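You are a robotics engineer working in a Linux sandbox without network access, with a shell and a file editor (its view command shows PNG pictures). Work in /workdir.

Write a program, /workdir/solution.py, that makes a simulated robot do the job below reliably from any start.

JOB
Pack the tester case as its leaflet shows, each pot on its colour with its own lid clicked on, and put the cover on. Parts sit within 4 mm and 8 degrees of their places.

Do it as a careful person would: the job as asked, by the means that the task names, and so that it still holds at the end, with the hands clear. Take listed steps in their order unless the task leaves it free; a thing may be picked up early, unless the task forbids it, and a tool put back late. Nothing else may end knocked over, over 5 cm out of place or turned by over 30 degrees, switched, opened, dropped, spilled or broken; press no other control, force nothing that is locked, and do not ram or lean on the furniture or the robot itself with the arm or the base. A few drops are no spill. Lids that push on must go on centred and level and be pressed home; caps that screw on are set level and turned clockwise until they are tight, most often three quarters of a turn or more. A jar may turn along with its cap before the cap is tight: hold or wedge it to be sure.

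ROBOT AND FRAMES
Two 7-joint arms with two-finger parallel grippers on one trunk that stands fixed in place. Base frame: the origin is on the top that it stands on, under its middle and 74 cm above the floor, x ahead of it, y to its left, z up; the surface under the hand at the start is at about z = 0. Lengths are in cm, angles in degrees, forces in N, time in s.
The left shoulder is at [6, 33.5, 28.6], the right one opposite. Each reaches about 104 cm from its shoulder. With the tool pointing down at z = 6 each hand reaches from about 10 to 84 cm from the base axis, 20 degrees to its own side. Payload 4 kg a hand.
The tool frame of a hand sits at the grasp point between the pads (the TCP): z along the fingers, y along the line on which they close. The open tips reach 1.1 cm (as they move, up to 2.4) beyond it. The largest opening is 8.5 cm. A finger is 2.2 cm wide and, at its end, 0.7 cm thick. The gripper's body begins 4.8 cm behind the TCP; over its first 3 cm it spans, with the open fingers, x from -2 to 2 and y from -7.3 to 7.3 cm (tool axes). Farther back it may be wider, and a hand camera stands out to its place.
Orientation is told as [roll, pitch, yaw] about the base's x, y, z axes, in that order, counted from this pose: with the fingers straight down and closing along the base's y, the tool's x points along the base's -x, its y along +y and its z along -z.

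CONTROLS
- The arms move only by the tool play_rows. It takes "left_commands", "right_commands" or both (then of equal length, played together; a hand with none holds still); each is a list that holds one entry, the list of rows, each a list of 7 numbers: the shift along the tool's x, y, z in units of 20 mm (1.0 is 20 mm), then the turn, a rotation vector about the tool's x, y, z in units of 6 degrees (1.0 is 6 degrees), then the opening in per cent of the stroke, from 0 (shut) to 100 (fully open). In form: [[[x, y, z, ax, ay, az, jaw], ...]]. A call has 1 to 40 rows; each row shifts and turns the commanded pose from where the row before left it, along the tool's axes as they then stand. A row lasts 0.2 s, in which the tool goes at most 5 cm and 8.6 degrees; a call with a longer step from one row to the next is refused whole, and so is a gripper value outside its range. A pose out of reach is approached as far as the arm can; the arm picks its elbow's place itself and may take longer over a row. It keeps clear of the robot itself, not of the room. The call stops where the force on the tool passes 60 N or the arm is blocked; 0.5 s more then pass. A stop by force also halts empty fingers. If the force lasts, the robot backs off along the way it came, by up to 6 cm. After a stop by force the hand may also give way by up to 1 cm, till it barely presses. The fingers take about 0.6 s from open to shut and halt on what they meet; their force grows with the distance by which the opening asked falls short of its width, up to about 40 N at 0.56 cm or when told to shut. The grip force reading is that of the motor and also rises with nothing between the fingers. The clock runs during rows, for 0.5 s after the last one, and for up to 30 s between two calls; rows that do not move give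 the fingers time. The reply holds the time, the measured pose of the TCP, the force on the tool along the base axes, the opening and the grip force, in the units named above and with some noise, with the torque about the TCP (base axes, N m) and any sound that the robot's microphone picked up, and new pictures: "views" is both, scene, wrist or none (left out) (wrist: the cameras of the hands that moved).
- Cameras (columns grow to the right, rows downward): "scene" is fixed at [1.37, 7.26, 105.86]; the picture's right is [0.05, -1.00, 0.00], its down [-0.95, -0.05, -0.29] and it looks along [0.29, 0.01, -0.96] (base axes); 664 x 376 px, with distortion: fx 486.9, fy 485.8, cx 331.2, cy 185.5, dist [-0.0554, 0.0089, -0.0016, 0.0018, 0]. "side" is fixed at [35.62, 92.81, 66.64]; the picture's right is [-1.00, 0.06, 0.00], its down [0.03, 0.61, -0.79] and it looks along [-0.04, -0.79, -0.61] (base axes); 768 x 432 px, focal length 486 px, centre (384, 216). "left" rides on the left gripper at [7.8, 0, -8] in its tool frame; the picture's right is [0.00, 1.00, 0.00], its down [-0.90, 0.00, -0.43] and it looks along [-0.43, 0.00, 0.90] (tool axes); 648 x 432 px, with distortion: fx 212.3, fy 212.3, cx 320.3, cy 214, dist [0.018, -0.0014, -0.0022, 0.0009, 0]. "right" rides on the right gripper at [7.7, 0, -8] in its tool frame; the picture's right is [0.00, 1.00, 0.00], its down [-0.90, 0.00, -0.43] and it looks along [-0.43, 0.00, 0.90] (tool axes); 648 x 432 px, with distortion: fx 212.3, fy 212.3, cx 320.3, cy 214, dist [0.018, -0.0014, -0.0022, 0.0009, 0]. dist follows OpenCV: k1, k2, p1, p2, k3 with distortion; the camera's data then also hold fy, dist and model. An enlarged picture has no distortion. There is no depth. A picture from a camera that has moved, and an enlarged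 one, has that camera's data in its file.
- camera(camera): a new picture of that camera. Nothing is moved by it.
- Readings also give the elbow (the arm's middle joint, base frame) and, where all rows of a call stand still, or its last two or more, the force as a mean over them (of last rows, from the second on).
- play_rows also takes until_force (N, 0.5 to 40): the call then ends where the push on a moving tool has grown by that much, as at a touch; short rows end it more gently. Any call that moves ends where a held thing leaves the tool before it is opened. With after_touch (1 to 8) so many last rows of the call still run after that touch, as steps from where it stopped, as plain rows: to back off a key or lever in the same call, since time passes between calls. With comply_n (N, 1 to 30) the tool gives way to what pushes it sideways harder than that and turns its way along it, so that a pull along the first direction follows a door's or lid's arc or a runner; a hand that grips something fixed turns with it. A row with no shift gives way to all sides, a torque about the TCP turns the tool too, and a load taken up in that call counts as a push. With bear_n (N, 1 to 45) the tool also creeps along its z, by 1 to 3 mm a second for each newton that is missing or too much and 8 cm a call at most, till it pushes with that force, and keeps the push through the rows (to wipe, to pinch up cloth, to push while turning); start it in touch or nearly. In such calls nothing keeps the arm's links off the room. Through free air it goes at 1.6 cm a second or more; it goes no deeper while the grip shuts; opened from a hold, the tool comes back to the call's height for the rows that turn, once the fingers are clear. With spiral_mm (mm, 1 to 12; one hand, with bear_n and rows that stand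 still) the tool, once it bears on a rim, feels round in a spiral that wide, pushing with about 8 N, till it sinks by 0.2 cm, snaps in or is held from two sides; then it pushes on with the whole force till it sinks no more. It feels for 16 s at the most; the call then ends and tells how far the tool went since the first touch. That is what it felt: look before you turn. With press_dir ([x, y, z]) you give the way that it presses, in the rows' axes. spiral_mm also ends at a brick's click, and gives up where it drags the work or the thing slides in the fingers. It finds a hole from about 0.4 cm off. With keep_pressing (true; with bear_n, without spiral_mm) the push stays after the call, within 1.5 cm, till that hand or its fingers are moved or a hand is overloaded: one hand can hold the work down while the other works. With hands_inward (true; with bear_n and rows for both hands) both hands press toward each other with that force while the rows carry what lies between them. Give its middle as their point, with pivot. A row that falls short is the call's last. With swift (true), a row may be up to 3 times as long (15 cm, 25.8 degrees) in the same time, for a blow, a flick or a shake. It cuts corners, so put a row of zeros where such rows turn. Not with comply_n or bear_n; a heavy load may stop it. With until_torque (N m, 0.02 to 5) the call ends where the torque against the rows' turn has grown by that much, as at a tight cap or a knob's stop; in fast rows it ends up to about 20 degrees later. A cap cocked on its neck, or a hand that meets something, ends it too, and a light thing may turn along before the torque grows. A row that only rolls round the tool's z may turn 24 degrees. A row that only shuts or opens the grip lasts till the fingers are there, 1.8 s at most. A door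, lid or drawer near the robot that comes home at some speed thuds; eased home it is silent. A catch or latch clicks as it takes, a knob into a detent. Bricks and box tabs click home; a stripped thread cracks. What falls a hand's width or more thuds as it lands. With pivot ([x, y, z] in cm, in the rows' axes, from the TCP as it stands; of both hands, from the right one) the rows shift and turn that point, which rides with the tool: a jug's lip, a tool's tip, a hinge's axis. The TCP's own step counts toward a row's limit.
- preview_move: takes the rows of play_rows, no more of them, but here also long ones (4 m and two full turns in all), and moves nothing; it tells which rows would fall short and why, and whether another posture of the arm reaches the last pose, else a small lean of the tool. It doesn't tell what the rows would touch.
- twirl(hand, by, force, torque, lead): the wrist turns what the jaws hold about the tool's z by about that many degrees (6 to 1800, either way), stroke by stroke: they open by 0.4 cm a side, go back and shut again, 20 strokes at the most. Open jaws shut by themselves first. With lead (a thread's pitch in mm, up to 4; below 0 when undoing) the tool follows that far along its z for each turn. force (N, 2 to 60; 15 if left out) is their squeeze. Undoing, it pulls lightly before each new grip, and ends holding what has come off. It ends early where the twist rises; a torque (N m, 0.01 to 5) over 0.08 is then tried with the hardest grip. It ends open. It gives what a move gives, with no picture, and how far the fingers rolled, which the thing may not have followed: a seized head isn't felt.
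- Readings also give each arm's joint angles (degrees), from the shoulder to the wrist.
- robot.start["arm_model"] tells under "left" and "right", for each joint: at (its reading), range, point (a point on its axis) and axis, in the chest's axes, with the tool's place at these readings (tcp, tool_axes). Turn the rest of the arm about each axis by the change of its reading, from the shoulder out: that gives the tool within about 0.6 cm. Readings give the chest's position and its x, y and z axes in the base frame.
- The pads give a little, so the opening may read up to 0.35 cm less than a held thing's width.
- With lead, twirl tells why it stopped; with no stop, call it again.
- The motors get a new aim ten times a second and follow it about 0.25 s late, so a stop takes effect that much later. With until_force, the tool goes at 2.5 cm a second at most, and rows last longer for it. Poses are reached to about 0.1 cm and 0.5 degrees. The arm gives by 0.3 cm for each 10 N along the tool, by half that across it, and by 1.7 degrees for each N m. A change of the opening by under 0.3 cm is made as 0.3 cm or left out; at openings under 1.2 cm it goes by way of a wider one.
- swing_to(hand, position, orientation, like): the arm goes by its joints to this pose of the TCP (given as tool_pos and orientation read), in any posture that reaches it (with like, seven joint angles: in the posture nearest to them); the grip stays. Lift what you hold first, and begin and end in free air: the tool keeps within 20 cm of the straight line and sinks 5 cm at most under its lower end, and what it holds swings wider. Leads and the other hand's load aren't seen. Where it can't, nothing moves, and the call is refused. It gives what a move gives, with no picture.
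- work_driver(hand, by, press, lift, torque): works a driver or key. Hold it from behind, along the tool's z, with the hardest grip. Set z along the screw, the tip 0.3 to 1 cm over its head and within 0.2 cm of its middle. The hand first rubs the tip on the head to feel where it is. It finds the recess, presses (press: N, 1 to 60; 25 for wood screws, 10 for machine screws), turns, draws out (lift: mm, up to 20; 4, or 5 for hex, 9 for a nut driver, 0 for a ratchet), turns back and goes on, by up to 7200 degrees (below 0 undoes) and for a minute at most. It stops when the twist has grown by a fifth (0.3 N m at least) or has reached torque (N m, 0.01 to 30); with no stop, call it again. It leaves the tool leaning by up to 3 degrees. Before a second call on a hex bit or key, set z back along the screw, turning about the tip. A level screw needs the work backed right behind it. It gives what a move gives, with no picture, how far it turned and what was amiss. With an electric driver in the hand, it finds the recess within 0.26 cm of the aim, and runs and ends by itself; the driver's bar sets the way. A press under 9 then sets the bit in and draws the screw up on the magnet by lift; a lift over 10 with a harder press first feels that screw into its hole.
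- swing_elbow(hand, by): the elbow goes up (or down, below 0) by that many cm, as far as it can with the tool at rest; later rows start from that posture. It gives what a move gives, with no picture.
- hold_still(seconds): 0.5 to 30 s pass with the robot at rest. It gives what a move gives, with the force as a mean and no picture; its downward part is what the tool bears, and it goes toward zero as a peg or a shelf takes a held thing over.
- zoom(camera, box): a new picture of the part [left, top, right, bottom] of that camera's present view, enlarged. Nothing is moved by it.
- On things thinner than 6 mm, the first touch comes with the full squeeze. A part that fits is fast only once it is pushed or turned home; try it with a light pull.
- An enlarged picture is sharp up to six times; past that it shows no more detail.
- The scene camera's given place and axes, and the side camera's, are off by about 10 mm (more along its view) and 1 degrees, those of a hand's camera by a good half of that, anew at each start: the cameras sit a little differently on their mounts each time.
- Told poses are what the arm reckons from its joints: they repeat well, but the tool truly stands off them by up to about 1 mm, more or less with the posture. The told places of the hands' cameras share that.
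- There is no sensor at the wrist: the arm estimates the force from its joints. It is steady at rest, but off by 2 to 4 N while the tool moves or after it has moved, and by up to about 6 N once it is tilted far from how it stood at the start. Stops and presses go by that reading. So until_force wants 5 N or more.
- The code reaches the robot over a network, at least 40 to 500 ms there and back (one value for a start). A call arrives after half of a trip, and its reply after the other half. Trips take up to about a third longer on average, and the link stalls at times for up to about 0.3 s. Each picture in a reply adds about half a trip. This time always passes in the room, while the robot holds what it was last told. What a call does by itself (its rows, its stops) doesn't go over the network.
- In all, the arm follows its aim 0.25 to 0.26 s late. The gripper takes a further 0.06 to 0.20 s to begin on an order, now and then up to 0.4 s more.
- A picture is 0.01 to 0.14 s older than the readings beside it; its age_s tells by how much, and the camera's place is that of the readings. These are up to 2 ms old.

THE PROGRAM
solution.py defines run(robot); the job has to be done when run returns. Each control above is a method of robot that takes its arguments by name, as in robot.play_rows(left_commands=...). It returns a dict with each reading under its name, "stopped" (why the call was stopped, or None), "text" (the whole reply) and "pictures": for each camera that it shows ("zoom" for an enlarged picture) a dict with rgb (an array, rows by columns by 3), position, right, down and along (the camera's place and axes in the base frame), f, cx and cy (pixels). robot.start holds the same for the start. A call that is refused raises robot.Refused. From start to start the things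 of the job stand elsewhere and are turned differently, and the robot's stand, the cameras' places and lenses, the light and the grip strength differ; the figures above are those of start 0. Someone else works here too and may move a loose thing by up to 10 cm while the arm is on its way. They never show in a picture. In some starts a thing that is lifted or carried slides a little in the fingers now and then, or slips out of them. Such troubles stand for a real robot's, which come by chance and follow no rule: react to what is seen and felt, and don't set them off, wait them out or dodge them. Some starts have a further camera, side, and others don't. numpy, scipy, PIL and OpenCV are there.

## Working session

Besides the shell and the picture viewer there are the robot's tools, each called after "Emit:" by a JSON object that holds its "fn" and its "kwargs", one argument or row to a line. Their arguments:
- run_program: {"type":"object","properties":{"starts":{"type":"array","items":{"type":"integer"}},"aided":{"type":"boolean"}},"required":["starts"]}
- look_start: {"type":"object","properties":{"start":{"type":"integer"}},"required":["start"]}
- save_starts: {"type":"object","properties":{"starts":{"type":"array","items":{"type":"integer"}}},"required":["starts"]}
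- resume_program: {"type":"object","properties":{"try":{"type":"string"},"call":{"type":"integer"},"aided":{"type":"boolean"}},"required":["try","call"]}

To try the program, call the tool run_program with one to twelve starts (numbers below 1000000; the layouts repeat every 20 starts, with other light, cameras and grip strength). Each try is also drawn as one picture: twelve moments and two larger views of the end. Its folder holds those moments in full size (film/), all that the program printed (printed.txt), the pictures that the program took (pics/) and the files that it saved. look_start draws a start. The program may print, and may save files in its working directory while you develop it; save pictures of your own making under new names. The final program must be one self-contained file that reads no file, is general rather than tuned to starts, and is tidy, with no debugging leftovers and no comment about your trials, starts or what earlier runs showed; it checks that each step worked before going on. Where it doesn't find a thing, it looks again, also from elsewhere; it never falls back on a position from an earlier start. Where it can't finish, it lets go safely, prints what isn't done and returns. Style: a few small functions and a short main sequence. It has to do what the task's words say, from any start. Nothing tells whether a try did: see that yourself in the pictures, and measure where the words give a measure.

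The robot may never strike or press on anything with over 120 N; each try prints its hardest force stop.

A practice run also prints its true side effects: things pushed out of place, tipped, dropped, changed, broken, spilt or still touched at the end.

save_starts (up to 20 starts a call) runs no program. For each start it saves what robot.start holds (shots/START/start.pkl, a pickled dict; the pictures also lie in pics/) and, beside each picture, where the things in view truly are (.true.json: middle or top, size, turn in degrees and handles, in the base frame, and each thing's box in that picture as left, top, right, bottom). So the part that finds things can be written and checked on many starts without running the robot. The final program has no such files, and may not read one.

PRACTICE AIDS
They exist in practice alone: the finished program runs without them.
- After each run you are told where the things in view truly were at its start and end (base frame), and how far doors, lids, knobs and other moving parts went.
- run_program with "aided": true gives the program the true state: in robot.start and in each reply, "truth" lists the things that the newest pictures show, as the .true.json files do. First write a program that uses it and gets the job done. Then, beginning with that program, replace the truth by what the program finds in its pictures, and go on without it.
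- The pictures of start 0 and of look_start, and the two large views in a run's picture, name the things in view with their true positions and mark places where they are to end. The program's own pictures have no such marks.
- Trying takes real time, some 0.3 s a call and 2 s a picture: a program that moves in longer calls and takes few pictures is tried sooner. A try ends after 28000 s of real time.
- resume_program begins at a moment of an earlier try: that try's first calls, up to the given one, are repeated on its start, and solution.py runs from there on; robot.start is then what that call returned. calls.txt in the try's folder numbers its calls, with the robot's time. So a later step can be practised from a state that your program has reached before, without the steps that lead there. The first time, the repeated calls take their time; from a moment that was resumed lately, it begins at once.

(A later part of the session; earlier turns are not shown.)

```bash
cd /workdir && f(){ grep -vE "look [0-9]" runs/013_start$1/log.txt | sed -n "/^PART $2/,\$p" | cut -c1-200 | head -$3; echo; }; f 20 "orange lid 0" 22; f 25 "orange lid 0" 14; f 25 "swatch book 0" 42; f 20 "blue pot 0" 40
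```

```text
PART orange lid 0 [ 42.61 -25.4    1.69  -1.08   0.27 -18.84]
  [222] 537.9 swing l n=0  [39.2, 65.31, 30.04] [-0.2, 0.0, -179.9] F [1.0, -0.4, 1.2] gap 0.0  
  [223] 539.1 play_ l n=2  [39.16, 65.21, 29.91] [0.3, 0.1, 180.0] F [1.8, 0.7, 1.3] gap 0.0  
  [224] 542.0 swing r n=0  [42.65, -25.36, 13.45] [0.4, -1.1, -138.8] F [0.4, 1.4, 0.7] gap 8.5  
  [225] 543.2 play_ r n=2  [42.65, -25.25, 12.91] [0.4, -1.1, -138.8] F [0.2, 0.7, 1.1] gap 6.79  
  view 77 orange lid f=438
   found orange lid 1.83 [ 42.59 -25.46   1.61] tilt 1.0 moved 0.10 TRUE-err [ 0.09 -0.06  0.11] tilt 1/0
  [227] 546.1 play_ r n=2  [42.71, -25.41, 12.84] [0.1, -0.8, -134.8] F [0.3, 1.6, 0.0] gap 5.21  
  [228] 550.4 play_ r n=8 {'until_force': 8} [42.61, -25.45, 3.82] [-0.4, -0.6, -134.8] F [-0.3, 1.0, 1.5] gap 5.21  
  [229] 552.0 play_ r n=1  [42.59, -25.44, 3.83] [-0.4, -0.6, -135.2] F [0.2, 0.5, 1.4] gap 0.0  
TROUBLE the fingers did not close on it
  [230] 553.6 play_ r n=1  [42.59, -25.44, 3.83] [-0.4, -0.6, -135.2] F [0.2, 0.5, 1.4] gap 0.59  
  [231] 555.1 play_ r n=4  [42.64, -25.4, 12.89] [-0.4, -0.6, -135.2] F [-1.6, 2.4, 1.2] gap 0.59  
PART orange lid 1 None
  [232] 556.5 play_ r n=2  [42.58, -25.38, 13.38] [-0.4, -0.6, -135.3] F [-0.6, 0.7, 1.0] gap 0.59  
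  [233] 559.9 swing r n=0  [40.57, -25.54, 19.36] [-0.2, 0.0, -179.7] F [-0.9, 1.9, 0.8] gap 0.59  
  [234] 561.6 play_ r n=2  [40.68, -25.47, 19.42] [0.2, 0.0, 179.9] F [-0.5, 1.2, 1.2] gap 8.5  
  view 78 orange lid f=212
  view 79 orange lid f=400
   lost roller
  [237] 571.1 swing r n=0  [41.85, -23.58, 19.39] [0.0, 0.1, 110.0] F [0.2, 0.6, 1.2] gap 8.5  
  [238] 572.2 play_ r n=2  [41.84, -23.59, 19.39] [0.0, 0.1, 110.1] F [0.2, 0.7, 1.1] gap 8.5  

PART orange lid 0 [  46.92  -25.17    1.64    0.47   -0.7  -134.66]
  [193] 392.9 play_ r n=2  [38.53, 23.62, 16.85] [-0.2, -0.2, 29.8] F [-0.1, -1.1, -0.1] gap 0.0  
  [194] 407.4 swing r n=0  [46.87, -25.1, 16.94] [-0.6, 0.0, 30.6] F [0.6, -1.2, 0.0] gap 0.0  
  [195] 408.4 play_ r n=2  [46.88, -25.17, 12.88] [-0.5, -0.6, 30.1] F [-0.8, -0.7, -0.4] gap 6.8  
  view 64 orange lid f=512
   found orange lid 1.85 [ 46.77 -25.11   1.57] tilt 1.0 moved 0.18 TRUE-err [-0.03  0.09  0.07] tilt 1/0
  [197] 410.7 play_ r n=2  [46.72, -25.17, 12.77] [-0.1, -0.8, 32.0] F [-0.5, -0.2, -0.1] gap 5.21  
  [198] 414.8 play_ r n=7 {'until_force': 8} [46.7, -25.13, 3.7] [-0.1, -0.7, 32.0] F [-0.8, -1.2, 0.8] gap 5.21  
  [199] 416.0 play_ r n=1  [46.71, -25.15, 3.72] [0.3, -0.6, 32.0] F [-1.2, -0.9, -0.5] gap 0.0  
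TROUBLE the fingers did not close on it
  [200] 416.9 play_ r n=1  [46.71, -25.15, 3.72] [0.2, -0.6, 32.0] F [-1.2, -1.0, -0.5] gap 0.61  
  [201] 418.3 play_ r n=4  [46.68, -25.2, 12.78] [0.3, -0.7, 31.9] F [-0.6, -1.6, 1.6] gap 0.61  
PART orange lid 1 None
  [202] 419.4 play_ r n=2  [46.67, -25.14, 13.45] [0.3, -0.6, 32.0] F [-1.5, -1.3, -1.2] gap 0.61  

PART swatch book 0 [ 47.16  53.98   1.59  -0.26   0.45 -94.2 ]
  [410] 821.4 swing r n=0  [45.16, -27.79, 30.02] [0.0, 0.1, -179.8] F [-0.6, -1.6, -0.6] gap 3.44  
  [411] 822.3 play_ r n=2  [45.26, -27.87, 30.01] [0.0, 0.0, -179.9] F [-0.6, -1.6, -0.3] gap 3.44  
  [412] 828.1 swing l n=0  [47.2, 53.92, 13.37] [-0.4, 0.2, -94.3] F [1.7, 0.6, -1.0] gap 0.0  
  [413] 829.0 play_ l n=2  [47.21, 54.0, 13.01] [-0.4, 0.1, -94.3] F [1.5, -1.2, -1.4] gap 6.05  
  view 125 swatch book f=391
   found swatch book 1.83 [47.2  53.92  1.64] tilt 0.0 moved 0.08 TRUE-err [ 0.   -0.08  0.04] tilt 0/0
  [415] 830.7 play_ l n=2  [47.27, 53.93, 13.16] [-0.4, 0.2, -94.3] F [1.2, -0.3, -1.1] gap 3.53  
  [416] 835.2 play_ l n=7 {'until_force': 8} [47.26, 53.86, 4.5] [-0.3, -0.1, -94.0] F [1.4, 0.7, -0.3] gap 3.53 stopped in row 7 (left hand): the force on the tool changed by as much as was asked; th
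  [417] 835.9 play_ l n=1  [47.18, 53.88, 4.78] [-0.2, -0.1, -94.0] F [1.6, 0.5, -1.2] gap 3.53  
  [418] 837.1 play_ l n=1  [47.19, 53.87, 4.78] [-0.2, -0.1, -94.0] F [1.6, 0.5, -1.3] gap 0.0  
TROUBLE the fingers did not close on it
  [419] 838.0 play_ l n=1  [47.19, 53.87, 4.78] [-0.2, -0.1, -94.0] F [1.5, 0.5, -1.4] gap 0.61  
  [420] 839.4 play_ l n=4  [47.17, 53.91, 13.77] [-0.1, 0.0, -94.0] F [1.3, -0.5, -1.0] gap 0.61  
PART swatch book 1 None
  [421] 844.6 swing l n=0  [45.08, 53.86, 19.42] [-0.2, 0.1, 179.9] F [-0.5, -0.9, -0.5] gap 0.61  
  [422] 846.0 play_ l n=2  [45.09, 53.76, 19.43] [0.1, -0.1, 179.9] F [1.0, -1.4, -1.5] gap 8.53  
  view 126 swatch book f=212
  view 127 swatch book f=422
   found swatch book 1.73 [47.08 53.95  1.52] tilt 6.0 moved 0.18 TRUE-err [-0.12 -0.05 -0.08] tilt 6/0
  [425] 853.2 swing l n=0  [47.68, 53.88, 13.64] [-6.5, 0.2, -94.2] F [1.4, 0.6, -1.2] gap 8.53  
  [426] 854.1 play_ l n=2  [47.62, 53.82, 12.88] [-6.3, 0.6, -94.3] F [0.6, -0.5, -1.1] gap 6.01  
  view 128 swatch book f=385
   found swatch book 1.84 [47.16 53.96  1.66] tilt 1.0 moved 0.17 TRUE-err [-0.04 -0.04  0.06] tilt 1/0
  [428] 855.8 play_ l n=2  [47.37, 53.95, 13.08] [-1.5, 0.3, -94.3] F [0.4, 0.3, -1.4] gap 3.53  
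  [429] 860.4 play_ l n=7 {'until_force': 8} [47.25, 53.95, 4.4] [-1.3, 0.1, -94.2] F [3.0, -0.6, -0.2] gap 3.53 stopped in row 7 (left hand): the force on the tool changed by as much as was asked; th
  [430] 861.1 play_ l n=1  [47.23, 53.93, 4.63] [-1.2, 0.1, -94.3] F [2.1, 0.0, -1.3] gap 3.53  
  [431] 862.1 play_ l n=1  [47.22, 53.92, 4.72] [-1.1, 0.0, -94.3] F [2.6, 0.1, -0.5] gap 0.0  
TROUBLE the fingers did not close on it
  [432] 863.0 play_ l n=1  [47.21, 53.92, 4.73] [-1.2, 0.0, -94.3] F [2.0, 0.5, -0.7] gap 0.61  
  [433] 864.4 play_ l n=4  [47.22, 53.84, 13.69] [-1.1, 0.1, -94.3] F [1.7, 0.7, -1.5] gap 0.61  
PART swatch book 2 None
  [434] 869.7 swing l n=0  [45.07, 53.88, 19.4] [-0.1, 0.1, -179.8] F [0.2, 0.0, -1.7] gap 0.61  
  [435] 871.2 play_ l n=2  [45.06, 53.89, 19.37] [0.3, -0.3, 179.8] F [0.7, -0.5, -2.8] gap 8.53  
  view 129 swatch book f=212
  view 130 swatch book f=420
   found swatch book 1.73 [45.96 54.06  1.59] tilt 1.0 moved 1.21 TRUE-err [-0.04 -0.04 -0.01] tilt 1/0
  [438] 877.2 swing l n=0  [46.15, 54.86, 13.7] [-1.5, -24.4, -94.1] F [1.2, -0.9, -2.5] gap 8.53  
  [439] 878.2 play_ l n=2  [46.15, 54.83, 12.93] [-1.8, -24.8, -94.0] F [0.5, 0.1, -2.4] gap 6.01  
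  view 131 swatch book f=293
   found swatch book 1.84 [46.01 54.06  1.63] tilt 0.0 moved 0.06 TRUE-err [ 0.01 -0.04  0.03] tilt 0/0
  [441] 881.5 play_ l n=2  [46.14, 54.8, 13.71] [-1.8, -24.8, -94.0] F [0.6, -0.1, -3.3] gap 6.01  

PART blue pot 0 [  47.69   43.98    2.9    -0.     -0.   -179.21]
  [127] 297.2 swing l n=0  [47.7, 44.04, 14.1] [0.1, 0.2, 135.6] F [1.9, -0.4, 1.8] gap 4.09  
  [128] 298.5 play_ l n=2  [47.67, 43.95, 13.99] [-0.2, -0.3, 136.1] F [1.5, 1.3, -0.5] gap 6.68  
  view 45 blue pot f=372
  view 46 blue pot f=212
   found blue pot 0.72 [48.22 43.19  2.88] tilt 0.0 moved 0.96 TRUE-err [12.62 44.79 -0.02] tilt 0/0
  [131] 303.4 play_ l n=2  [48.23, 43.19, 14.03] [0.1, 0.1, 132.8] F [1.0, 1.7, 1.9] gap 4.97  
  [132] 307.8 play_ l n=6 {'until_force': 8} [48.21, 43.16, 5.04] [0.2, 0.1, 132.3] F [2.7, -0.1, 2.0] gap 4.97  
  [133] 309.1 play_ l n=1  [48.2, 43.17, 5.01] [0.1, 0.2, 132.3] F [2.6, 0.0, 2.1] gap 0.0  
TROUBLE the fingers did not close on it
  [134] 310.3 play_ l n=1  [48.2, 43.17, 5.01] [0.1, 0.2, 132.3] F [2.6, -0.1, 2.2] gap 0.59  
  [135] 311.9 play_ l n=4  [48.2, 43.15, 14.06] [0.1, 0.2, 132.4] F [2.2, 2.0, 1.7] gap 0.59  
PART blue pot 1 None
  [136] 315.5 swing l n=0  [46.08, 43.12, 19.44] [-0.1, 0.2, -180.0] F [1.8, 0.4, 0.6] gap 0.59  
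  [137] 317.1 play_ l n=2  [46.11, 43.16, 19.41] [0.0, -0.2, -180.0] F [1.6, 0.9, 0.5] gap 8.5  
  view 47 blue pot f=212
  view 48 blue pot f=379
   found blue pot 0.78 [48.23 43.93  2.9 ] tilt 0.0 moved 0.74 TRUE-err [12.63 45.53 -0.  ] tilt 0/0
   lost roller
  [140] 329.6 swing l n=0  [48.21, 43.95, 13.96] [-0.1, -0.1, -170.0] F [2.1, 1.3, 0.7] gap 8.5  
  [141] 330.8 play_ l n=2  [48.28, 43.95, 14.14] [-0.1, 0.0, -169.5] F [1.8, 1.7, 1.0] gap 6.61  
  view 49 blue pot f=463
  view 50 blue pot f=212
TROUBLE it is no longer there
  [144] 338.3 play_ l n=1  [48.28, 43.94, 14.13] [-0.1, 0.0, -169.5] F [1.9, 1.8, 0.9] gap 7.1  
PART blue pot 2 None
  [145] 339.8 swing l n=0  [46.04, 43.88, 19.43] [-0.1, 0.1, -179.9] F [2.3, 0.8, 1.6] gap 7.1  
  [146] 340.9 play_ l n=2  [46.2, 43.81, 19.38] [-0.1, 0.0, -179.9] F [-0.1, 2.6, 2.5] gap 8.5  
  view 51 blue pot f=212
  view 52 blue pot f=381
   found blue pot 0.77 [48.17 43.9   2.91] tilt 0.0 moved 0.07 TRUE-err [12.57 45.5   0.01] tilt 0/0
  [149] 352.6 swing l n=0  [48.23, 43.86, 14.01] [0.0, -0.1, 179.1] F [2.1, 0.6, 1.9] gap 8.5  
  [150] 353.7 play_ l n=2  [48.08, 43.95, 14.13] [0.0, 0.0, 178.6] F [1.4, 0.0, 1.7] gap 6.61  
  view 53 blue pot f=530
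  view 54 blue pot f=212
TROUBLE it is no longer there
  [153] 362.4 play_ l n=1  [48.09, 43.95, 14.12] [0.0, 0.0, 178.6] F [1.4, 0.0, 1.6] gap 7.1  
PART blue pot 3 None
  [154] 363.8 swing l n=0  [46.04, 43.84, 19.44] [0.0, 0.3, 179.9] F [1.5, 0.8, -0.6] gap 7.1  
  [155] 364.9 play_ l n=2  [46.05, 43.83, 19.34] [0.1, -0.4, 179.9] F [1.9, 1.8, 0.1] gap 8.5  
```

```bash
cd /workdir && for s in 20 21 22 25; do echo == $s; sed -n '1,/^PART red pot 0/p' runs/013_start$s/log.txt | grep -E "found|look" | cut -c1-120; done; echo; grep -hE "found" runs/013_start*/log.txt | grep moved | awk '{for(i=1;i<=NF;i++) if($i=="moved" && $(i+1)>0.5) print}' | cut -c1-150
```

```text
== 20
   found red pot 1.49 [ 32.7  -11.79   2.89] tilt 0.0  TRUE-err [ 0.   -0.09 -0.01] tilt 0/0
   found orange pot 1.42 [10.34 15.1   1.99] tilt 0.0  TRUE-err [-0.06 -0.   -0.01] tilt 0/0
   found yellow pot 1.44 [ 13.62 -23.12   2.  ] tilt 0.0  TRUE-err [ 0.02 -0.02  0.  ] tilt 0/0
   found green pot 1.35 [9.08 2.25 2.07] tilt 0.0  TRUE-err [-0.02 -0.05  0.07] tilt 0/0
   found blue pot 0.95 [47.69 43.98  2.9 ] tilt 0.0  TRUE-err [12.09 45.58 -0.  ] tilt 0/0
   found purple pot 1.46 [ 14.51 -13.73   1.99] tilt 0.0  TRUE-err [ 0.01 -0.03 -0.01] tilt 0/0
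   found red lid 1.83 [ 33.39 -22.1    1.53] tilt 0.0  TRUE-err [ 0.09 -0.1   0.03] tilt 0/0
   found orange lid 1.84 [ 42.61 -25.4    1.69] tilt 1.0  TRUE-err [ 0.11 -0.    0.19] tilt 1/0
   found yellow lid 0.92 [43.07 -4.8   1.67] tilt 0.0  TRUE-err [-0.03 -0.5   0.17] tilt 0/0
   found green lid 1.64 [ 44.51 -10.61   1.5 ] tilt 0.0  TRUE-err [ 0.01 -0.01 -0.  ] tilt 0/0
   found blue lid 1.68 [49.62 16.61  1.49] tilt 0.0  
   found purple lid 1.85 [ 48.86 -21.68   1.52] tilt 0.0  
   found roller 1.27 [51.56  9.88  3.  ] tilt 1.0  TRUE-err [ 0.06 -0.12 -0.4 ] tilt 1/0
   found roller 0.71 [49.7  55.31  2.6 ] tilt 87.0  TRUE-err [-1.8  45.31 -0.8 ] tilt 87/0
   found swatch book 1.83 [45.02 46.06  1.56] tilt 0.0  TRUE-err [ 0.02 -0.04 -0.04] tilt 0/0
   found brush 1.49 [45.72 26.67  1.45] tilt 1.0  TRUE-err [ 0.02 -0.13 -0.05] tilt 1/0
   found brush 1.46 [50.72 26.67  1.52] tilt 4.0  TRUE-err [ 0.02 -0.13  0.02] tilt 4/0
   found cover 1.66 [27.54 44.97  5.02] tilt 0.0  TRUE-err [ 0.04 -0.03  0.02] tilt 0/0
   look 139.8s missing []
== 21
   found red pot 0.84 [ 24.78 -26.42   2.04] tilt 0.0  TRUE-err [-0.52 -0.32 -0.86] tilt 0/0
   found orange pot 1.48 [ 9.99 -7.62  2.06] tilt 0.0  TRUE-err [0.09 0.08 0.06] tilt 0/0
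   found yellow pot 1.25 [ 31.04 -24.37   2.07] tilt 0.0  TRUE-err [-0.36 -0.27 -0.83] tilt 0/0
   found green pot 1.42 [21.97 -3.37  2.98] tilt 0.0  TRUE-err [0.07 0.03 0.08] tilt 0/0
   found blue pot 1.34 [36.48 -4.64  3.02] tilt 0.0  TRUE-err [0.08 0.06 0.12] tilt 0/0
   found purple pot 1.49 [12.74 17.24  1.98] tilt 0.0  TRUE-err [ 0.04  0.04 -0.02] tilt 0/0
   found red lid 1.74 [ 38.12 -22.14   0.63] tilt 0.0  TRUE-err [-0.18 -0.14 -0.87] tilt 0/0
   found orange lid 1.78 [ 36.08 -15.68   1.6 ] tilt 1.0  TRUE-err [0.08 0.12 0.1 ] tilt 1/0
   found yellow lid 1.82 [50.13  0.84  1.55] tilt 0.0  TRUE-err [0.03 0.04 0.05] tilt 0/0
   found blue lid 1.6 [42.47 -4.81  1.58] tilt 0.0  
   found purple lid 1.84 [ 50.63 -17.51   1.59] tilt 2.0  
   found roller 1.4 [48.24 13.32  3.41] tilt 0.0  TRUE-err [0.04 0.02 0.01] tilt 0/0
   found roller 1.33 [48.24  6.33  3.48] tilt 0.0  TRUE-err [0.04 0.03 0.08] tilt 0/0
   found swatch book 1.82 [50.67 42.4   1.55] tilt 2.0  TRUE-err [ 0.07 -0.   -0.05] tilt 2/0
   found brush 1.36 [45.75 26.73  1.49] tilt 2.0  TRUE-err [ 0.05 -0.07 -0.01] tilt 2/0
   found brush 1.3 [50.76 26.75  1.48] tilt 3.0  TRUE-err [ 0.06 -0.05 -0.02] tilt 3/0
   found cover 1.42 [27.89 50.08  4.82] tilt 2.0  TRUE-err [-0.01  0.08 -0.18] tilt 2/0
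   look 148.8s missing ['green lid']
== 22
   found red pot 1.35 [ 22.03 -31.8    3.  ] tilt 0.0  TRUE-err [ 0.03 -0.    0.1 ] tilt 0/0
   found orange pot 1.31 [7.   6.26 2.17] tilt 0.0  TRUE-err [ 0.   -0.04  0.17] tilt 0/0
   found yellow pot 1.37 [ 26.2  -18.61   3.  ] tilt 0.0  TRUE-err [ 0.   -0.01  0.1 ] tilt 0/0
   found green pot 1.43 [ 18.05 -25.27   3.15] tilt 1.0  TRUE-err [0.05 0.03 0.25] tilt 1/0
   found blue pot 1.33 [ 29.26 -10.21   2.95] tilt 0.0  TRUE-err [-0.04 -0.01  0.05] tilt 0/0
   found purple pot 1.27 [ 13.77 -13.98   2.45] tilt 17.0  TRUE-err [-0.13  0.02  0.05] tilt 17/18
   found red lid 1.93 [ 43.78 -21.94   1.51] tilt 0.0  TRUE-err [-0.02 -0.04  0.01] tilt 0/0
   found orange lid 1.88 [ 28.07 -24.8    1.54] tilt 0.0  TRUE-err [-0.03  0.    0.04] tilt 0/0
   found yellow lid 1.77 [43.64 -8.72  1.52] tilt 0.0  TRUE-err [-0.06 -0.02  0.02] tilt 0/0
   found green lid 1.82 [ 34.31 -18.4    1.51] tilt 0.0  TRUE-err [ 0.01 -0.    0.01] tilt 0/0
   found blue lid 1.75 [37.35 -7.72  1.56] tilt 0.0  
   found purple lid 1.85 [ 41.07 -30.42   1.54] tilt 5.0  
   found roller 1.28 [43.08  8.29  3.43] tilt 0.0  TRUE-err [-0.12 -0.01  0.03] tilt 0/0
   found roller 1.28 [41.52  1.28  3.43] tilt 0.0  TRUE-err [-0.08 -0.02  0.03] tilt 0/0
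   found swatch book 1.78 [43.02 40.29  1.59] tilt 1.0  TRUE-err [-0.18 -0.01 -0.01] tilt 1/0
   found brush 1.35 [45.57 21.67  1.63] tilt 7.0  TRUE-err [-0.13 -0.13  0.13] tilt 7/0
   found brush 1.23 [29.59 28.72  1.61] tilt 0.0  TRUE-err [-0.21  0.02  0.11] tilt 0/0
   found cover 1.39 [24.71 46.15  5.1 ] tilt 3.0  TRUE-err [-0.09 -0.05  0.2 ] tilt 3/3
   look 133.5s missing []
== 25
   found red pot 1.45 [ 31.43 -17.23   2.91] tilt 0.0  TRUE-err [ 0.03 -0.03  0.01] tilt 0/0
   found orange pot 1.21 [15.37 10.72  2.07] tilt 0.0  TRUE-err [-0.03 -0.08  0.07] tilt 0/0
   found yellow pot 1.36 [ 31.33 -24.62   2.95] tilt 1.0  TRUE-err [ 0.03 -0.02  0.05] tilt 1/0
   found green pot 1.47 [ 14.43 -14.56   2.01] tilt 0.0  TRUE-err [ 0.03 -0.06  0.01] tilt 0/0
   found blue pot 1.34 [31.79 -4.13  2.9 ] tilt 0.0  TRUE-err [-0.01 -0.03 -0.  ] tilt 0/0
   found purple pot 1.53 [14.95  3.04  2.07] tilt 0.0  TRUE-err [ 0.05 -0.06  0.07] tilt 0/0
   found red lid 1.88 [ 39.64 -28.     1.38] tilt 18.0  TRUE-err [0.14 0.1  0.18] tilt 18/20
   found orange lid 1.8 [ 46.86 -25.11   1.67] tilt 5.0  TRUE-err [0.06 0.09 0.17] tilt 5/0
   found yellow lid 1.81 [50.9  -5.21  1.54] tilt 0.0  TRUE-err [-0.   -0.01  0.04] tilt 0/0
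   found green lid 1.75 [ 38.47 -20.94   1.5 ] tilt 0.0  TRUE-err [ 0.07  0.06 -0.  ] tilt 0/0
   found blue lid 1.81 [42.92 -2.94  1.53] tilt 0.0  
   found purple lid 1.9 [ 44.7  -12.48   1.49] tilt 0.0  
   found roller 1.44 [46.39 16.73  3.43] tilt 0.0  TRUE-err [-0.01 -0.07  0.03] tilt 0/0
   found roller 1.35 [45.2   2.74  3.47] tilt 0.0  TRUE-err [-0.   -0.06  0.07] tilt 0/0
   found swatch book 1.78 [47.16 53.98  1.59] tilt 0.0  TRUE-err [-0.04 -0.02 -0.01] tilt 0/0
   found brush 1.49 [45.69 26.64  1.46] tilt 5.0  TRUE-err [-0.01 -0.16 -0.04] tilt 5/0
   found brush 1.44 [52.19  4.13  1.78] tilt 5.0  TRUE-err [-0.01  0.13  0.28] tilt 5/0
   found cover 1.5 [28.11 48.34  4.92] tilt 0.0  TRUE-err [-0.09 -0.06 -0.08] tilt 0/0
   look 134.5s missing []

   found blue pot 0.72 [48.22 43.19  2.88] tilt 0.0 moved 0.96 TRUE-err [12.62 44.79 -0.02] tilt 0/0
   found blue pot 0.78 [48.23 43.93  2.9 ] tilt 0.0 moved 0.74 TRUE-err [12.63 45.53 -0.  ] tilt 0/0
   found blue pot 0.82 [38.75  7.06  4.48] tilt 34.0 moved 38.01 TRUE-err [3.15 8.66 1.58] tilt 34/0
   found blue pot 1.25 [35.54 -1.72  2.89] tilt 0.0 moved 9.49 TRUE-err [-0.06 -0.12 -0.01] tilt 0/0
   found roller 1.3 [44.99  1.85  3.45] tilt 0.0 moved 53.67 TRUE-err [-0.01 -0.05  0.05] tilt 0/0
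   found orange lid 1.87 [ 44.29 -20.44   1.49] tilt 0.0 moved 5.30 TRUE-err [ 0.09 -0.04 -0.01] tilt 0/0
   found blue lid 1.7 [49.53 16.59  1.54] tilt 0.0 moved 0.77 
   found brush 1.45 [45.66 26.55  1.56] tilt 2.0 moved 0.88 TRUE-err [-0.04 -0.25  0.06] tilt 2/0
   found yellow pot 1.13 [ 31.34 -23.86   2.03] tilt 0.0 moved 0.58 TRUE-err [-0.06  0.24 -0.87] tilt 0/0
   found yellow pot 1.39 [38.48 12.71  4.  ] tilt 2.0 moved 0.95 TRUE-err [-0.02  0.01  0.1 ] tilt 2/0
   found swatch book 1.8 [43.08 40.24  1.55] tilt 6.0 moved 6.91 TRUE-err [-0.22 -0.06 -0.05] tilt 6/0
   found brush 1.45 [45.55 21.7   1.45] tilt 1.0 moved 0.58 TRUE-err [-0.15 -0.1  -0.05] tilt 1/0
   found orange lid 1.81 [ 48.01 -19.11   1.52] tilt 0.0 moved 6.13 TRUE-err [ 0.01 -0.01  0.02] tilt 0/0
   found swatch book 1.73 [45.96 54.06  1.59] tilt 1.0 moved 1.21 TRUE-err [-0.04 -0.04 -0.01] tilt 1/0
```

```bash
cd /workdir && grep -E "found brush|found cover|^PART brush 0|^PART cover" runs/013_start*/log.txt | cut -c1-170 | head -40; grep -vE "look [0-9]" runs/013_start22/log.txt | sed -n "/^PART swatch book 0/,\$p" | cut -c1-200 | head -120
```

```text
runs/013_start20/log.txt:   found brush 1.49 [45.72 26.67  1.45] tilt 1.0  TRUE-err [ 0.02 -0.13 -0.05] tilt 1/0
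runs/013_start20/log.txt:   found brush 1.46 [50.72 26.67  1.52] tilt 4.0  TRUE-err [ 0.02 -0.13  0.02] tilt 4/0
runs/013_start20/log.txt:   found cover 1.66 [27.54 44.97  5.02] tilt 0.0  TRUE-err [ 0.04 -0.03  0.02] tilt 0/0
runs/013_start20/log.txt:PART brush 0 [ 45.65  26.34   2.41 -18.46   9.64 -90.9 ]
runs/013_start20/log.txt:   found brush 1.45 [45.66 26.55  1.56] tilt 2.0 moved 0.88 TRUE-err [-0.04 -0.25  0.06] tilt 2/0
runs/013_start20/log.txt:   found brush 1.42 [24.09 21.09  3.65] tilt 6.0 moved 0.24 TRUE-err [-0.11  0.19 -0.25] tilt 6/0
runs/013_start20/log.txt:   found cover 1.58 [27.46 44.85  5.  ] tilt 0.0 moved 0.09 TRUE-err [-0.04 -0.15 -0.  ] tilt 0/0
runs/013_start20/log.txt:   found cover 1.63 [27.29 45.33  4.96] tilt 1.0 moved 0.15 TRUE-err [-0.01 -0.07 -0.04] tilt 1/0
runs/013_start20/log.txt:   found cover 1.6 [27.3  45.22  4.94] tilt 1.0 moved 0.14 TRUE-err [-0.   -0.08 -0.06] tilt 1/0
runs/013_start20/log.txt:   found cover 1.61 [27.3  45.33  4.97] tilt 1.0 moved 0.13 TRUE-err [ 0.   -0.07 -0.03] tilt 1/0
runs/013_start20/log.txt:   found cover 1.61 [27.29 45.24  4.97] tilt 1.0 moved 0.12 TRUE-err [-0.01 -0.06 -0.03] tilt 1/0
runs/013_start20/log.txt:   found cover 1.6 [27.32 45.22  4.97] tilt 1.0 moved 0.17 TRUE-err [ 0.02 -0.18 -0.03] tilt 1/0
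runs/013_start20/log.txt:   found cover 1.63 [27.32 45.22  4.97] tilt 1.0 moved 0.14 TRUE-err [ 0.02 -0.08 -0.03] tilt 1/0
runs/013_start21/log.txt:   found brush 1.36 [45.75 26.73  1.49] tilt 2.0  TRUE-err [ 0.05 -0.07 -0.01] tilt 2/0
runs/013_start21/log.txt:   found brush 1.3 [50.76 26.75  1.48] tilt 3.0  TRUE-err [ 0.06 -0.05 -0.02] tilt 3/0
runs/013_start21/log.txt:   found cover 1.42 [27.89 50.08  4.82] tilt 2.0  TRUE-err [-0.01  0.08 -0.18] tilt 2/0
runs/013_start22/log.txt:   found brush 1.35 [45.57 21.67  1.63] tilt 7.0  TRUE-err [-0.13 -0.13  0.13] tilt 7/0
runs/013_start22/log.txt:   found brush 1.23 [29.59 28.72  1.61] tilt 0.0  TRUE-err [-0.21  0.02  0.11] tilt 0/0
runs/013_start22/log.txt:   found cover 1.39 [24.71 46.15  5.1 ] tilt 3.0  TRUE-err [-0.09 -0.05  0.2 ] tilt 3/3
runs/013_start22/log.txt:PART brush 0 [ 45.62  21.66   2.02  -8.22  -1.67 -91.97]
runs/013_start22/log.txt:   found brush 1.45 [45.55 21.7   1.45] tilt 1.0 moved 0.58 TRUE-err [-0.15 -0.1  -0.05] tilt 1/0
runs/013_start22/log.txt:PART brush 0 [ 29.51  28.62   1.5    0.     0.   140.35]
runs/013_start22/log.txt:   found brush 1.35 [29.73 28.75  1.45] tilt 0.0 moved 0.26 TRUE-err [-0.07  0.05 -0.05] tilt 0/0
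runs/013_start22/log.txt:PART cover 0 [24.78 46.12  5.17 -2.87 -1.94  7.19]
runs/013_start22/log.txt:   found cover 1.49 [24.64 46.16  4.79] tilt 4.0 moved 0.41 TRUE-err [-0.16 -0.04 -0.11] tilt 4/3
runs/013_start22/log.txt:PART cover 1 [ 26.7   10.33   5.97   0.36  -0.22 -89.89]
runs/013_start22/log.txt:   found cover 1.58 [26.67 10.28  5.94] tilt 0.0 moved 0.07 TRUE-err [-0.13 -0.02 -0.06] tilt 0/0
runs/013_start25/log.txt:   found brush 1.49 [45.69 26.64  1.46] tilt 5.0  TRUE-err [-0.01 -0.16 -0.04] tilt 5/0
runs/013_start25/log.txt:   found brush 1.44 [52.19  4.13  1.78] tilt 5.0  TRUE-err [-0.01  0.13  0.28] tilt 5/0
runs/013_start25/log.txt:   found cover 1.5 [28.11 48.34  4.92] tilt 0.0  TRUE-err [-0.09 -0.06 -0.08] tilt 0/0
runs/013_start25/log.txt:PART brush 0 [ 45.71  26.85   1.62   6.03  -4.3  -87.08]
runs/013_start25/log.txt:   found brush 1.45 [45.68 26.81  1.34] tilt 2.0 moved 0.28 TRUE-err [-0.02  0.01 -0.16] tilt 2/0
runs/013_start25/log.txt:PART brush 0 [52.14  4.14  1.91 17.32 19.25 79.6 ]
runs/013_start25/log.txt:   found cover 1.59 [27.99 48.37  4.93] tilt 0.0 moved 0.20 TRUE-err [-0.01 -0.03 -0.07] tilt 0/0
runs/013_start25/log.txt:   found cover 1.59 [29.3  48.15  4.92] tilt 0.0 moved 0.10 TRUE-err [ 0.   -0.05 -0.08] tilt 0/0
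runs/013_start25/log.txt:   found cover 1.58 [29.17 48.24  4.95] tilt 0.0 moved 0.06 TRUE-err [-0.03 -0.06 -0.05] tilt 0/0
runs/013_start25/log.txt:   found cover 1.56 [29.25 48.23  4.93] tilt 0.0 moved 0.12 TRUE-err [ 0.05 -0.07 -0.07] tilt 0/0
runs/013_start25/log.txt:   found cover 1.59 [29.2  48.22  4.94] tilt 0.0 moved 0.06 TRUE-err [-0.   -0.08 -0.06] tilt 0/0
runs/013_start25/log.txt:   found cover 1.57 [29.21 48.16  4.99] tilt 0.0 moved 0.05 TRUE-err [ 0.01 -0.04 -0.01] tilt 0/0
runs/013_start25/log.txt:   found cover 1.58 [29.18 48.18  4.94] tilt 0.0 moved 0.11 TRUE-err [-0.02 -0.12 -0.06] tilt 0/0
PART swatch book 0 [43.02 40.29  1.59  1.    0.69 87.15]
  [333] 684.7 swing r n=0  [40.18, -33.73, 29.99] [-0.1, 0.0, -179.9] F [-2.2, 0.8, -0.2] gap 3.43  
  [334] 685.6 play_ r n=2  [40.16, -33.67, 30.0] [0.0, 0.0, -179.8] F [-1.7, -0.2, 0.3] gap 3.43  
  [335] 689.7 swing l n=0  [43.09, 40.26, 13.44] [1.2, -0.3, 87.4] F [0.3, 1.9, -0.8] gap 4.03  
  [336] 690.7 play_ l n=2  [43.17, 40.28, 13.0] [1.2, -0.3, 86.9] F [0.6, -0.6, 0.3] gap 6.04  
  view 101 swatch book f=377
   found swatch book 1.84 [43.03 40.23  1.57] tilt 1.0 moved 0.06 TRUE-err [-0.17 -0.07 -0.03] tilt 1/0
  [338] 692.5 play_ l n=2  [43.01, 40.17, 12.96] [0.3, -0.3, 87.0] F [0.1, 0.5, -1.3] gap 3.56  
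  [339] 696.6 play_ l n=6 {'until_force': 8} [43.12, 40.21, 3.93] [0.3, -0.3, 86.9] F [0.3, -0.1, -0.7] gap 3.56  
  [340] 697.6 play_ l n=1  [43.1, 40.17, 4.04] [0.3, -0.2, 86.9] F [-0.6, -1.1, -1.5] gap 3.0  
  [341] 698.8 play_ l n=3  [43.06, 40.26, 10.93] [0.2, -0.3, 87.0] F [-0.9, -0.1, -1.2] gap 0.0 stopped in row 3 (left hand): the held thing left the tool; the commanded pose is now the measured one 
TROUBLE the left hand did not get through: stopped in row 3 (left hand): the held thing left the tool; the commanded pose is now the measured one
  [342] 700.2 play_ l n=1  [43.05, 40.28, 10.95] [0.3, -0.3, 87.0] F [-0.9, 0.0, -1.3] gap 0.59  
  [343] 701.6 play_ l n=4  [43.08, 40.24, 19.92] [0.2, -0.3, 87.0] F [0.2, 0.4, -1.5] gap 0.59  
PART swatch book 1 None
  [344] 707.2 swing l n=0  [40.82, 40.25, 19.38] [0.0, -0.2, -180.0] F [0.3, 0.9, -0.4] gap 0.59  
  [345] 708.7 play_ l n=2  [40.79, 40.25, 19.43] [-0.2, 0.1, 180.0] F [1.1, 0.8, -1.0] gap 8.48  
  view 102 swatch book f=212
  view 103 swatch book f=409
   found swatch book 1.8 [43.08 40.24  1.55] tilt 6.0 moved 6.91 TRUE-err [-0.22 -0.06 -0.05] tilt 6/0
  [348] 715.9 swing l n=0  [43.62, 40.2, 13.59] [-5.9, -0.3, -92.9] F [-0.2, 0.5, -0.7] gap 8.48  
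  [349] 716.9 play_ l n=2  [43.68, 40.34, 12.98] [-5.9, -0.4, -92.9] F [0.4, 0.1, -0.5] gap 6.01  
  view 104 swatch book f=374
   found swatch book 1.8 [43.19 40.19  1.55] tilt 1.0 moved 0.12 TRUE-err [-0.11 -0.11 -0.05] tilt 1/0
  [351] 718.6 play_ l n=2  [43.17, 40.23, 13.01] [-0.3, -0.3, -93.1] F [0.8, 1.4, -0.8] gap 4.39  
  [352] 722.7 play_ l n=8 {'until_force': 8} [43.21, 40.2, 3.93] [-0.2, -0.8, -93.0] F [-1.0, 0.4, -0.4] gap 4.39  
  [353] 724.4 play_ l n=1  [43.21, 40.2, 3.94] [-0.1, -0.7, -93.0] F [-0.7, 0.2, 0.0] gap 3.0  
  [354] 725.6 play_ l n=3  [43.16, 40.11, 10.89] [-0.2, -0.8, -93.0] F [0.6, 0.9, -0.9] gap 3.0  
  [355] 730.7 swing l n=0  [23.06, 10.32, 10.86] [0.0, -0.3, -90.0] F [1.0, -0.5, -1.4] gap 3.0  
  [356] 731.6 play_ l n=2  [23.21, 10.35, 10.96] [0.0, -0.3, -89.9] F [2.1, 0.4, -1.6] gap 3.0  
  view 105 swatch book f=212
  view 106 swatch book f=330
   sight  [ 0.06 -0.08 -0.14] [ 0.  1. -0.] [  0.99 248.84   0.83] TRUE-err [-0.09 -0.08  0.1 ] tilt 1/0
  [359] 737.9 play_ l n=4 {'until_force': 8} [23.07, 10.3, 7.61] [0.2, -0.7, -90.0] F [1.8, 0.7, -0.1] gap 3.0  
  view 107 swatch book f=212
  view 108 swatch book f=327
   sight  [-0.04  0.01 -0.02] [ 0. -0. -0.] [  0.98 249.3    0.83] TRUE-err [-0.11 -0.08  0.07] tilt 0/0
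  [362] 741.1 play_ l n=9 {'until_force': 6} [23.23, 10.28, 6.86] [0.3, -0.7, -90.5] F [-0.3, 0.0, 1.3] gap 3.0 stopped in row 7 (left hand): the force on the tool changed by as much as was asked; the
   proud 0.49 hold [   0.05   -0.09    2.24 -179.83    0.76    1.06] [  0.98 249.3    0.83] case [26.65 10.34  0.13  0.    0.    0.08] [ 0.84 31.02  1.  ]
  [363] 742.0 play_ l n=2  [23.18, 10.33, 7.65] [0.3, -0.7, -90.4] F [-0.4, 0.0, -2.9] gap 3.0  
  [364] 743.0 play_ l n=2 {'until_force': 8} [23.07, 10.27, 7.71] [0.2, -0.7, -90.4] F [1.4, -0.5, -2.8] gap 3.0  
  view 109 swatch book f=212
  view 110 swatch book f=327
   sight  [0.04 0.01 0.02] [ 0. -0.  0.] [  0.99 249.51   0.83] TRUE-err [-0.1  -0.07  0.15] tilt 0/0
  [367] 746.5 play_ l n=10 {'until_force': 6} [23.07, 10.32, 6.37] [0.2, -0.7, -90.4] F [0.3, 0.9, -0.2] gap 3.0 stopped in row 10 (left hand): the force on the tool changed by as much as was asked; t
   proud -0.03 hold [   0.08   -0.08    2.26 -179.57    0.57    0.97] [  0.99 249.51   0.83] case [26.67 10.38  0.14  0.    0.    0.08] [ 0.85 31.28  1.  ]
  [368] 747.6 play_ l n=1  [23.08, 10.32, 6.36] [0.2, -0.7, -90.4] F [0.4, 1.0, -0.5] gap 3.53  
  [369] 749.0 play_ l n=4  [23.03, 10.36, 15.35] [0.3, -0.7, -90.4] F [-0.1, -0.1, -2.3] gap 3.46  
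  view 111 swatch book f=325
   check swatch book 1.79 0.97 [-3.7   0.03  3.99  0.16  0.21 89.78] [-3.63  0.    4.  ] [ 0.78 28.68  1.  ]
PART brush 0 [ 45.62  21.66   2.02  -8.22  -1.67 -91.97]
  [371] 763.0 swing l n=0  [46.01, 21.87, 13.65] [3.9, -5.7, 87.5] F [-1.0, -0.1, -1.3] gap 3.46  
  [372] 764.0 play_ l n=2  [45.99, 21.87, 13.44] [4.3, -5.5, 87.1] F [-0.1, 0.2, -0.3] gap 4.19  
  view 112 brush f=414
   found brush 1.45 [45.55 21.7   1.45] tilt 1.0 moved 0.58 TRUE-err [-0.15 -0.1  -0.05] tilt 1/0
  [374] 765.9 play_ l n=2  [45.66, 21.31, 12.84] [0.9, -11.6, 87.2] F [0.0, 1.1, -0.5] gap 2.61  
  [375] 770.0 play_ l n=6 {'until_force': 8} [45.54, 21.95, 3.9] [1.1, -11.6, 86.7] F [0.2, 0.8, 0.5] gap 2.61  
  [376] 771.0 play_ l n=1  [45.53, 21.94, 3.88] [1.1, -11.6, 86.7] F [0.0, 0.6, 0.5] gap 1.19  
  [377] 772.4 play_ l n=4  [45.63, 21.93, 14.37] [1.0, -11.7, 86.8] F [0.5, -0.2, -1.1] gap 1.19  
  [378] 775.9 swing l n=0  [18.77, 16.08, 14.33] [0.1, -11.9, 89.9] F [1.0, 1.0, -0.8] gap 1.19  
  [379] 776.9 play_ l n=2  [18.85, 16.02, 10.83] [-0.3, -12.2, 90.0] F [1.4, 0.4, 0.3] gap 1.19  
  view 113 brush f=212
  view 114 brush f=444
   sight  [-0.06  0.16  0.07] [ 0. -0.  0.] [ 0.87 57.93  0.64] TRUE-err [-0.12 -0.02 -0.06] tilt 1/1
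  [382] 781.2 play_ l n=4 {'until_force': 8} [19.09, 16.0, 7.82] [0.0, -11.6, 89.9] F [-0.5, -0.2, -0.2] gap 1.19  
  view 115 brush f=212
  view 116 brush f=446
   sight  [ 0.04  0.03 -0.04] [-0.  0. -0.] [ 0.88 58.1   0.62] TRUE-err [-0.13 -0.12 -0.04] tilt 0/1
  [385] 786.2 play_ l n=10 {'until_force': 6} [19.05, 16.01, 6.4] [0.0, -11.6, 89.5] F [0.1, 0.9, 1.0] gap 1.19 stopped in row 10 (left hand): the force on the tool changed by as much as was asked; th
   proud -0.04 hold [  0.71   0.12   2.36 179.04  -0.54 -18.3 ] [ 0.88 58.1   0.62] case [26.62 10.3   0.09  0.    0.   -0.07] [ 0.87 12.41  1.  ]
  [386] 787.4 play_ l n=1  [19.05, 16.01, 6.39] [0.0, -11.6, 89.5] F [0.0, 0.8, 0.0] gap 1.68  
  [387] 788.8 play_ l n=4  [19.08, 15.38, 15.32] [-0.1, -11.5, 89.5] F [-0.5, -0.7, -0.9] gap 1.72  
  view 117 brush f=335
   check brush 1.51 0.9 [ -7.7    5.57   3.84  -0.44  -0.72 -90.38] [-7.73  5.5   3.9 ] [ 0.82 17.32  1.  ]
PART brush 0 [ 29.51  28.62   1.5    0.     0.   140.35]
  [389] 793.8 swing l n=0  [33.99, 60.32, 30.05] [0.2, 0.0, 179.9] F [-0.1, -0.6, -1.6] gap 1.72  
  [390] 794.8 play_ l n=2  [34.01, 60.3, 29.9] [-0.3, -0.2, -179.7] F [-0.2, 0.4, -0.5] gap 1.72  
  [391] 800.8 swing r n=0  [29.86, 28.36, 13.38] [-0.2, 0.1, 140.4] F [-1.5, 0.3, 1.8] gap 3.43  
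  [392] 801.8 play_ r n=2  [29.92, 28.24, 12.77] [0.3, -0.1, 140.4] F [-1.2, 0.0, 1.2] gap 4.22  
  view 118 brush f=305
   found brush 1.35 [29.73 28.75  1.45] tilt 0.0 moved 0.26 TRUE-err [-0.07  0.05 -0.05] tilt 0/0
  [394] 805.6 play_ r n=2  [30.13, 28.46, 12.78] [-0.1, 0.1, 140.4] F [-1.4, -0.9, 1.9] gap 2.64  
  [395] 809.7 play_ r n=7 {'until_force': 8} [30.11, 28.37, 3.7] [-0.1, 0.1, 140.9] F [-1.2, -0.8, 3.7] gap 2.64  
  [396] 810.9 play_ r n=1  [30.11, 28.36, 3.68] [-0.1, 0.1, 140.8] F [-1.1, -1.0, 3.5] gap 1.19  
  [397] 812.1 play_ r n=3  [30.1, 28.37, 10.76] [-0.1, 0.1, 140.8] F [-1.0, -0.7, 1.5] gap 1.19  
  [398] 819.4 swing r n=0  [18.99, 5.36, 10.61] [-0.1, 0.0, -89.9] F [-0.2, 0.3, 3.0] gap 1.19  
  [399] 820.4 play_ r n=2  [18.99, 5.37, 10.61] [-0.1, 0.0, -89.9] F [-0.2, 0.2, 3.0] gap 1.19  
  view 119 brush f=212
  view 120 brush f=412
   sight  [ 0.02  0.07 -0.18] [ 0.  1. -0.] [ 0.92 48.75  0.68] TRUE-err [ 0.01 -0.05  0.17] tilt 1/0
  [402] 824.8 play_ r n=4 {'until_force': 8} [18.98, 5.4, 7.43] [0.1, -0.5, -89.4] F [-1.2, -0.7, 3.0] gap 1.19  
  view 121 brush f=212
  view 122 brush f=410
   sight  [ 0.03 -0.05  0.03] [ 0.  0. -0.] [ 0.91 46.25  0.68] TRUE-err [-0.05 -0.11  0.06] tilt 1/1
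  [405] 833.0 play_ r n=10 {'until_force': 6} [19.01, 5.39, 6.07] [-0.1, -0.7, -89.9] F [-2.1, -0.5, 4.1] gap 1.19 stopped in row 10 (right hand): the force on the tool changed by as much as was asked
   proud 0.02 hold [  -0.49   -0.04    2.07    0.   -178.97    0.09] [ 0.91 46.25  0.68] case [26.71 10.38  0.09  0.    0.    0.13] [ 0.77 19.87  1.  ]
  [406] 833.9 play_ r n=1  [19.02, 5.41, 6.07] [-0.2, -1.4, -89.9] F [-0.7, 0.0, 2.5] gap 1.68  
  [407] 835.2 play_ r n=4  [19.03, 5.4, 15.05] [-0.3, -1.3, -89.9] F [-1.0, -0.4, 1.9] gap 1.68  
  view 123 brush f=353
   check brush 1.57 0.92 [ -7.74  -5.47   3.97  -0.01   1.17 -90.09] [-7.73 -5.5   3.9 ] [ 0.82 21.65  1.  ]
PART cover 0 [24.78 46.12  5.17 -2.87 -1.94  7.19]
  [409] 839.8 swing r n=0  [40.14, -33.72, 30.04] [0.1, 0.3, 179.9] F [-0.4, -0.2, 1.8] gap 1.68  
  [410] 840.7 play_ r n=2  [40.24, -33.66, 29.92] [-0.1, -0.4, -179.5] F [-0.5, 0.0, 1.0] gap 1.68  
  [411] 851.2 swing l n=0  [25.37, 46.65, 19.11] [-2.8, 10.2, 6.5] F [0.4, -0.2, -1.2] gap 1.72  
  [412] 852.2 play_ l n=2  [25.4, 46.56, 19.01] [-3.3, 10.0, 6.9] F [-0.2, 1.0, 0.2] gap 4.59  
  view 124 cover f=218
   found cover 1.49 [24.64 46.16  4.79] tilt 4.0 moved 0.41 TRUE-err [-0.16 -0.04 -0.11] tilt 4/3
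  [414] 858.1 play_ l n=2  [25.2, 46.61, 18.73] [-2.8, 10.2, 6.4] F [1.0, -0.2, 0.2] gap 3.0  
  [415] 862.2 play_ l n=8 {'until_force': 8} [24.58, 46.37, 9.72] [-2.9, 10.2, 6.4] F [0.7, -0.4, 1.5] gap 3.0  
  [416] 863.2 play_ l n=1  [24.7, 46.47, 9.74] [-2.9, 10.2, 6.9] F [0.3, 0.1, 0.3] gap 1.58  
  [417] 864.6 play_ l n=4  [24.57, 46.45, 21.16] [-2.8, 10.2, 6.9] F [0.4, 0.7, -5.2] gap 1.58  
  [418] 867.9 swing l n=0  [26.83, 10.07, 20.3] [0.0, 12.0, -89.6] F [0.6, 0.8, -4.2] gap 1.58  
  [419] 868.9 play_ l n=2  [26.76, 10.16, 16.87] [0.3, 12.4, -89.5] F [-0.6, -0.1, -1.7] gap 1.58  
  view 125 cover f=212
  view 126 cover f=317
   sight  [-0.22 -0.02 -0.17] [-0.  0. -0.] [  0.78 113.86   0.36] TRUE-err [-0.09 -0.1   0.04] tilt 1/1
  [422] 877.1 play_ l n=4 {'until_force': 8} [26.74, 10.33, 13.22] [-0.7, 11.9, -89.6] F [0.3, 0.7, -3.1] gap 1.58  
  view 127 cover f=212
  view 128 cover f=316
   sight  [ 0.    0.04 -0.05] [ 0.  0. -0.] [  0.82 113.5    0.31] TRUE-err [-0.05 -0.08  0.03] tilt 0/0
```

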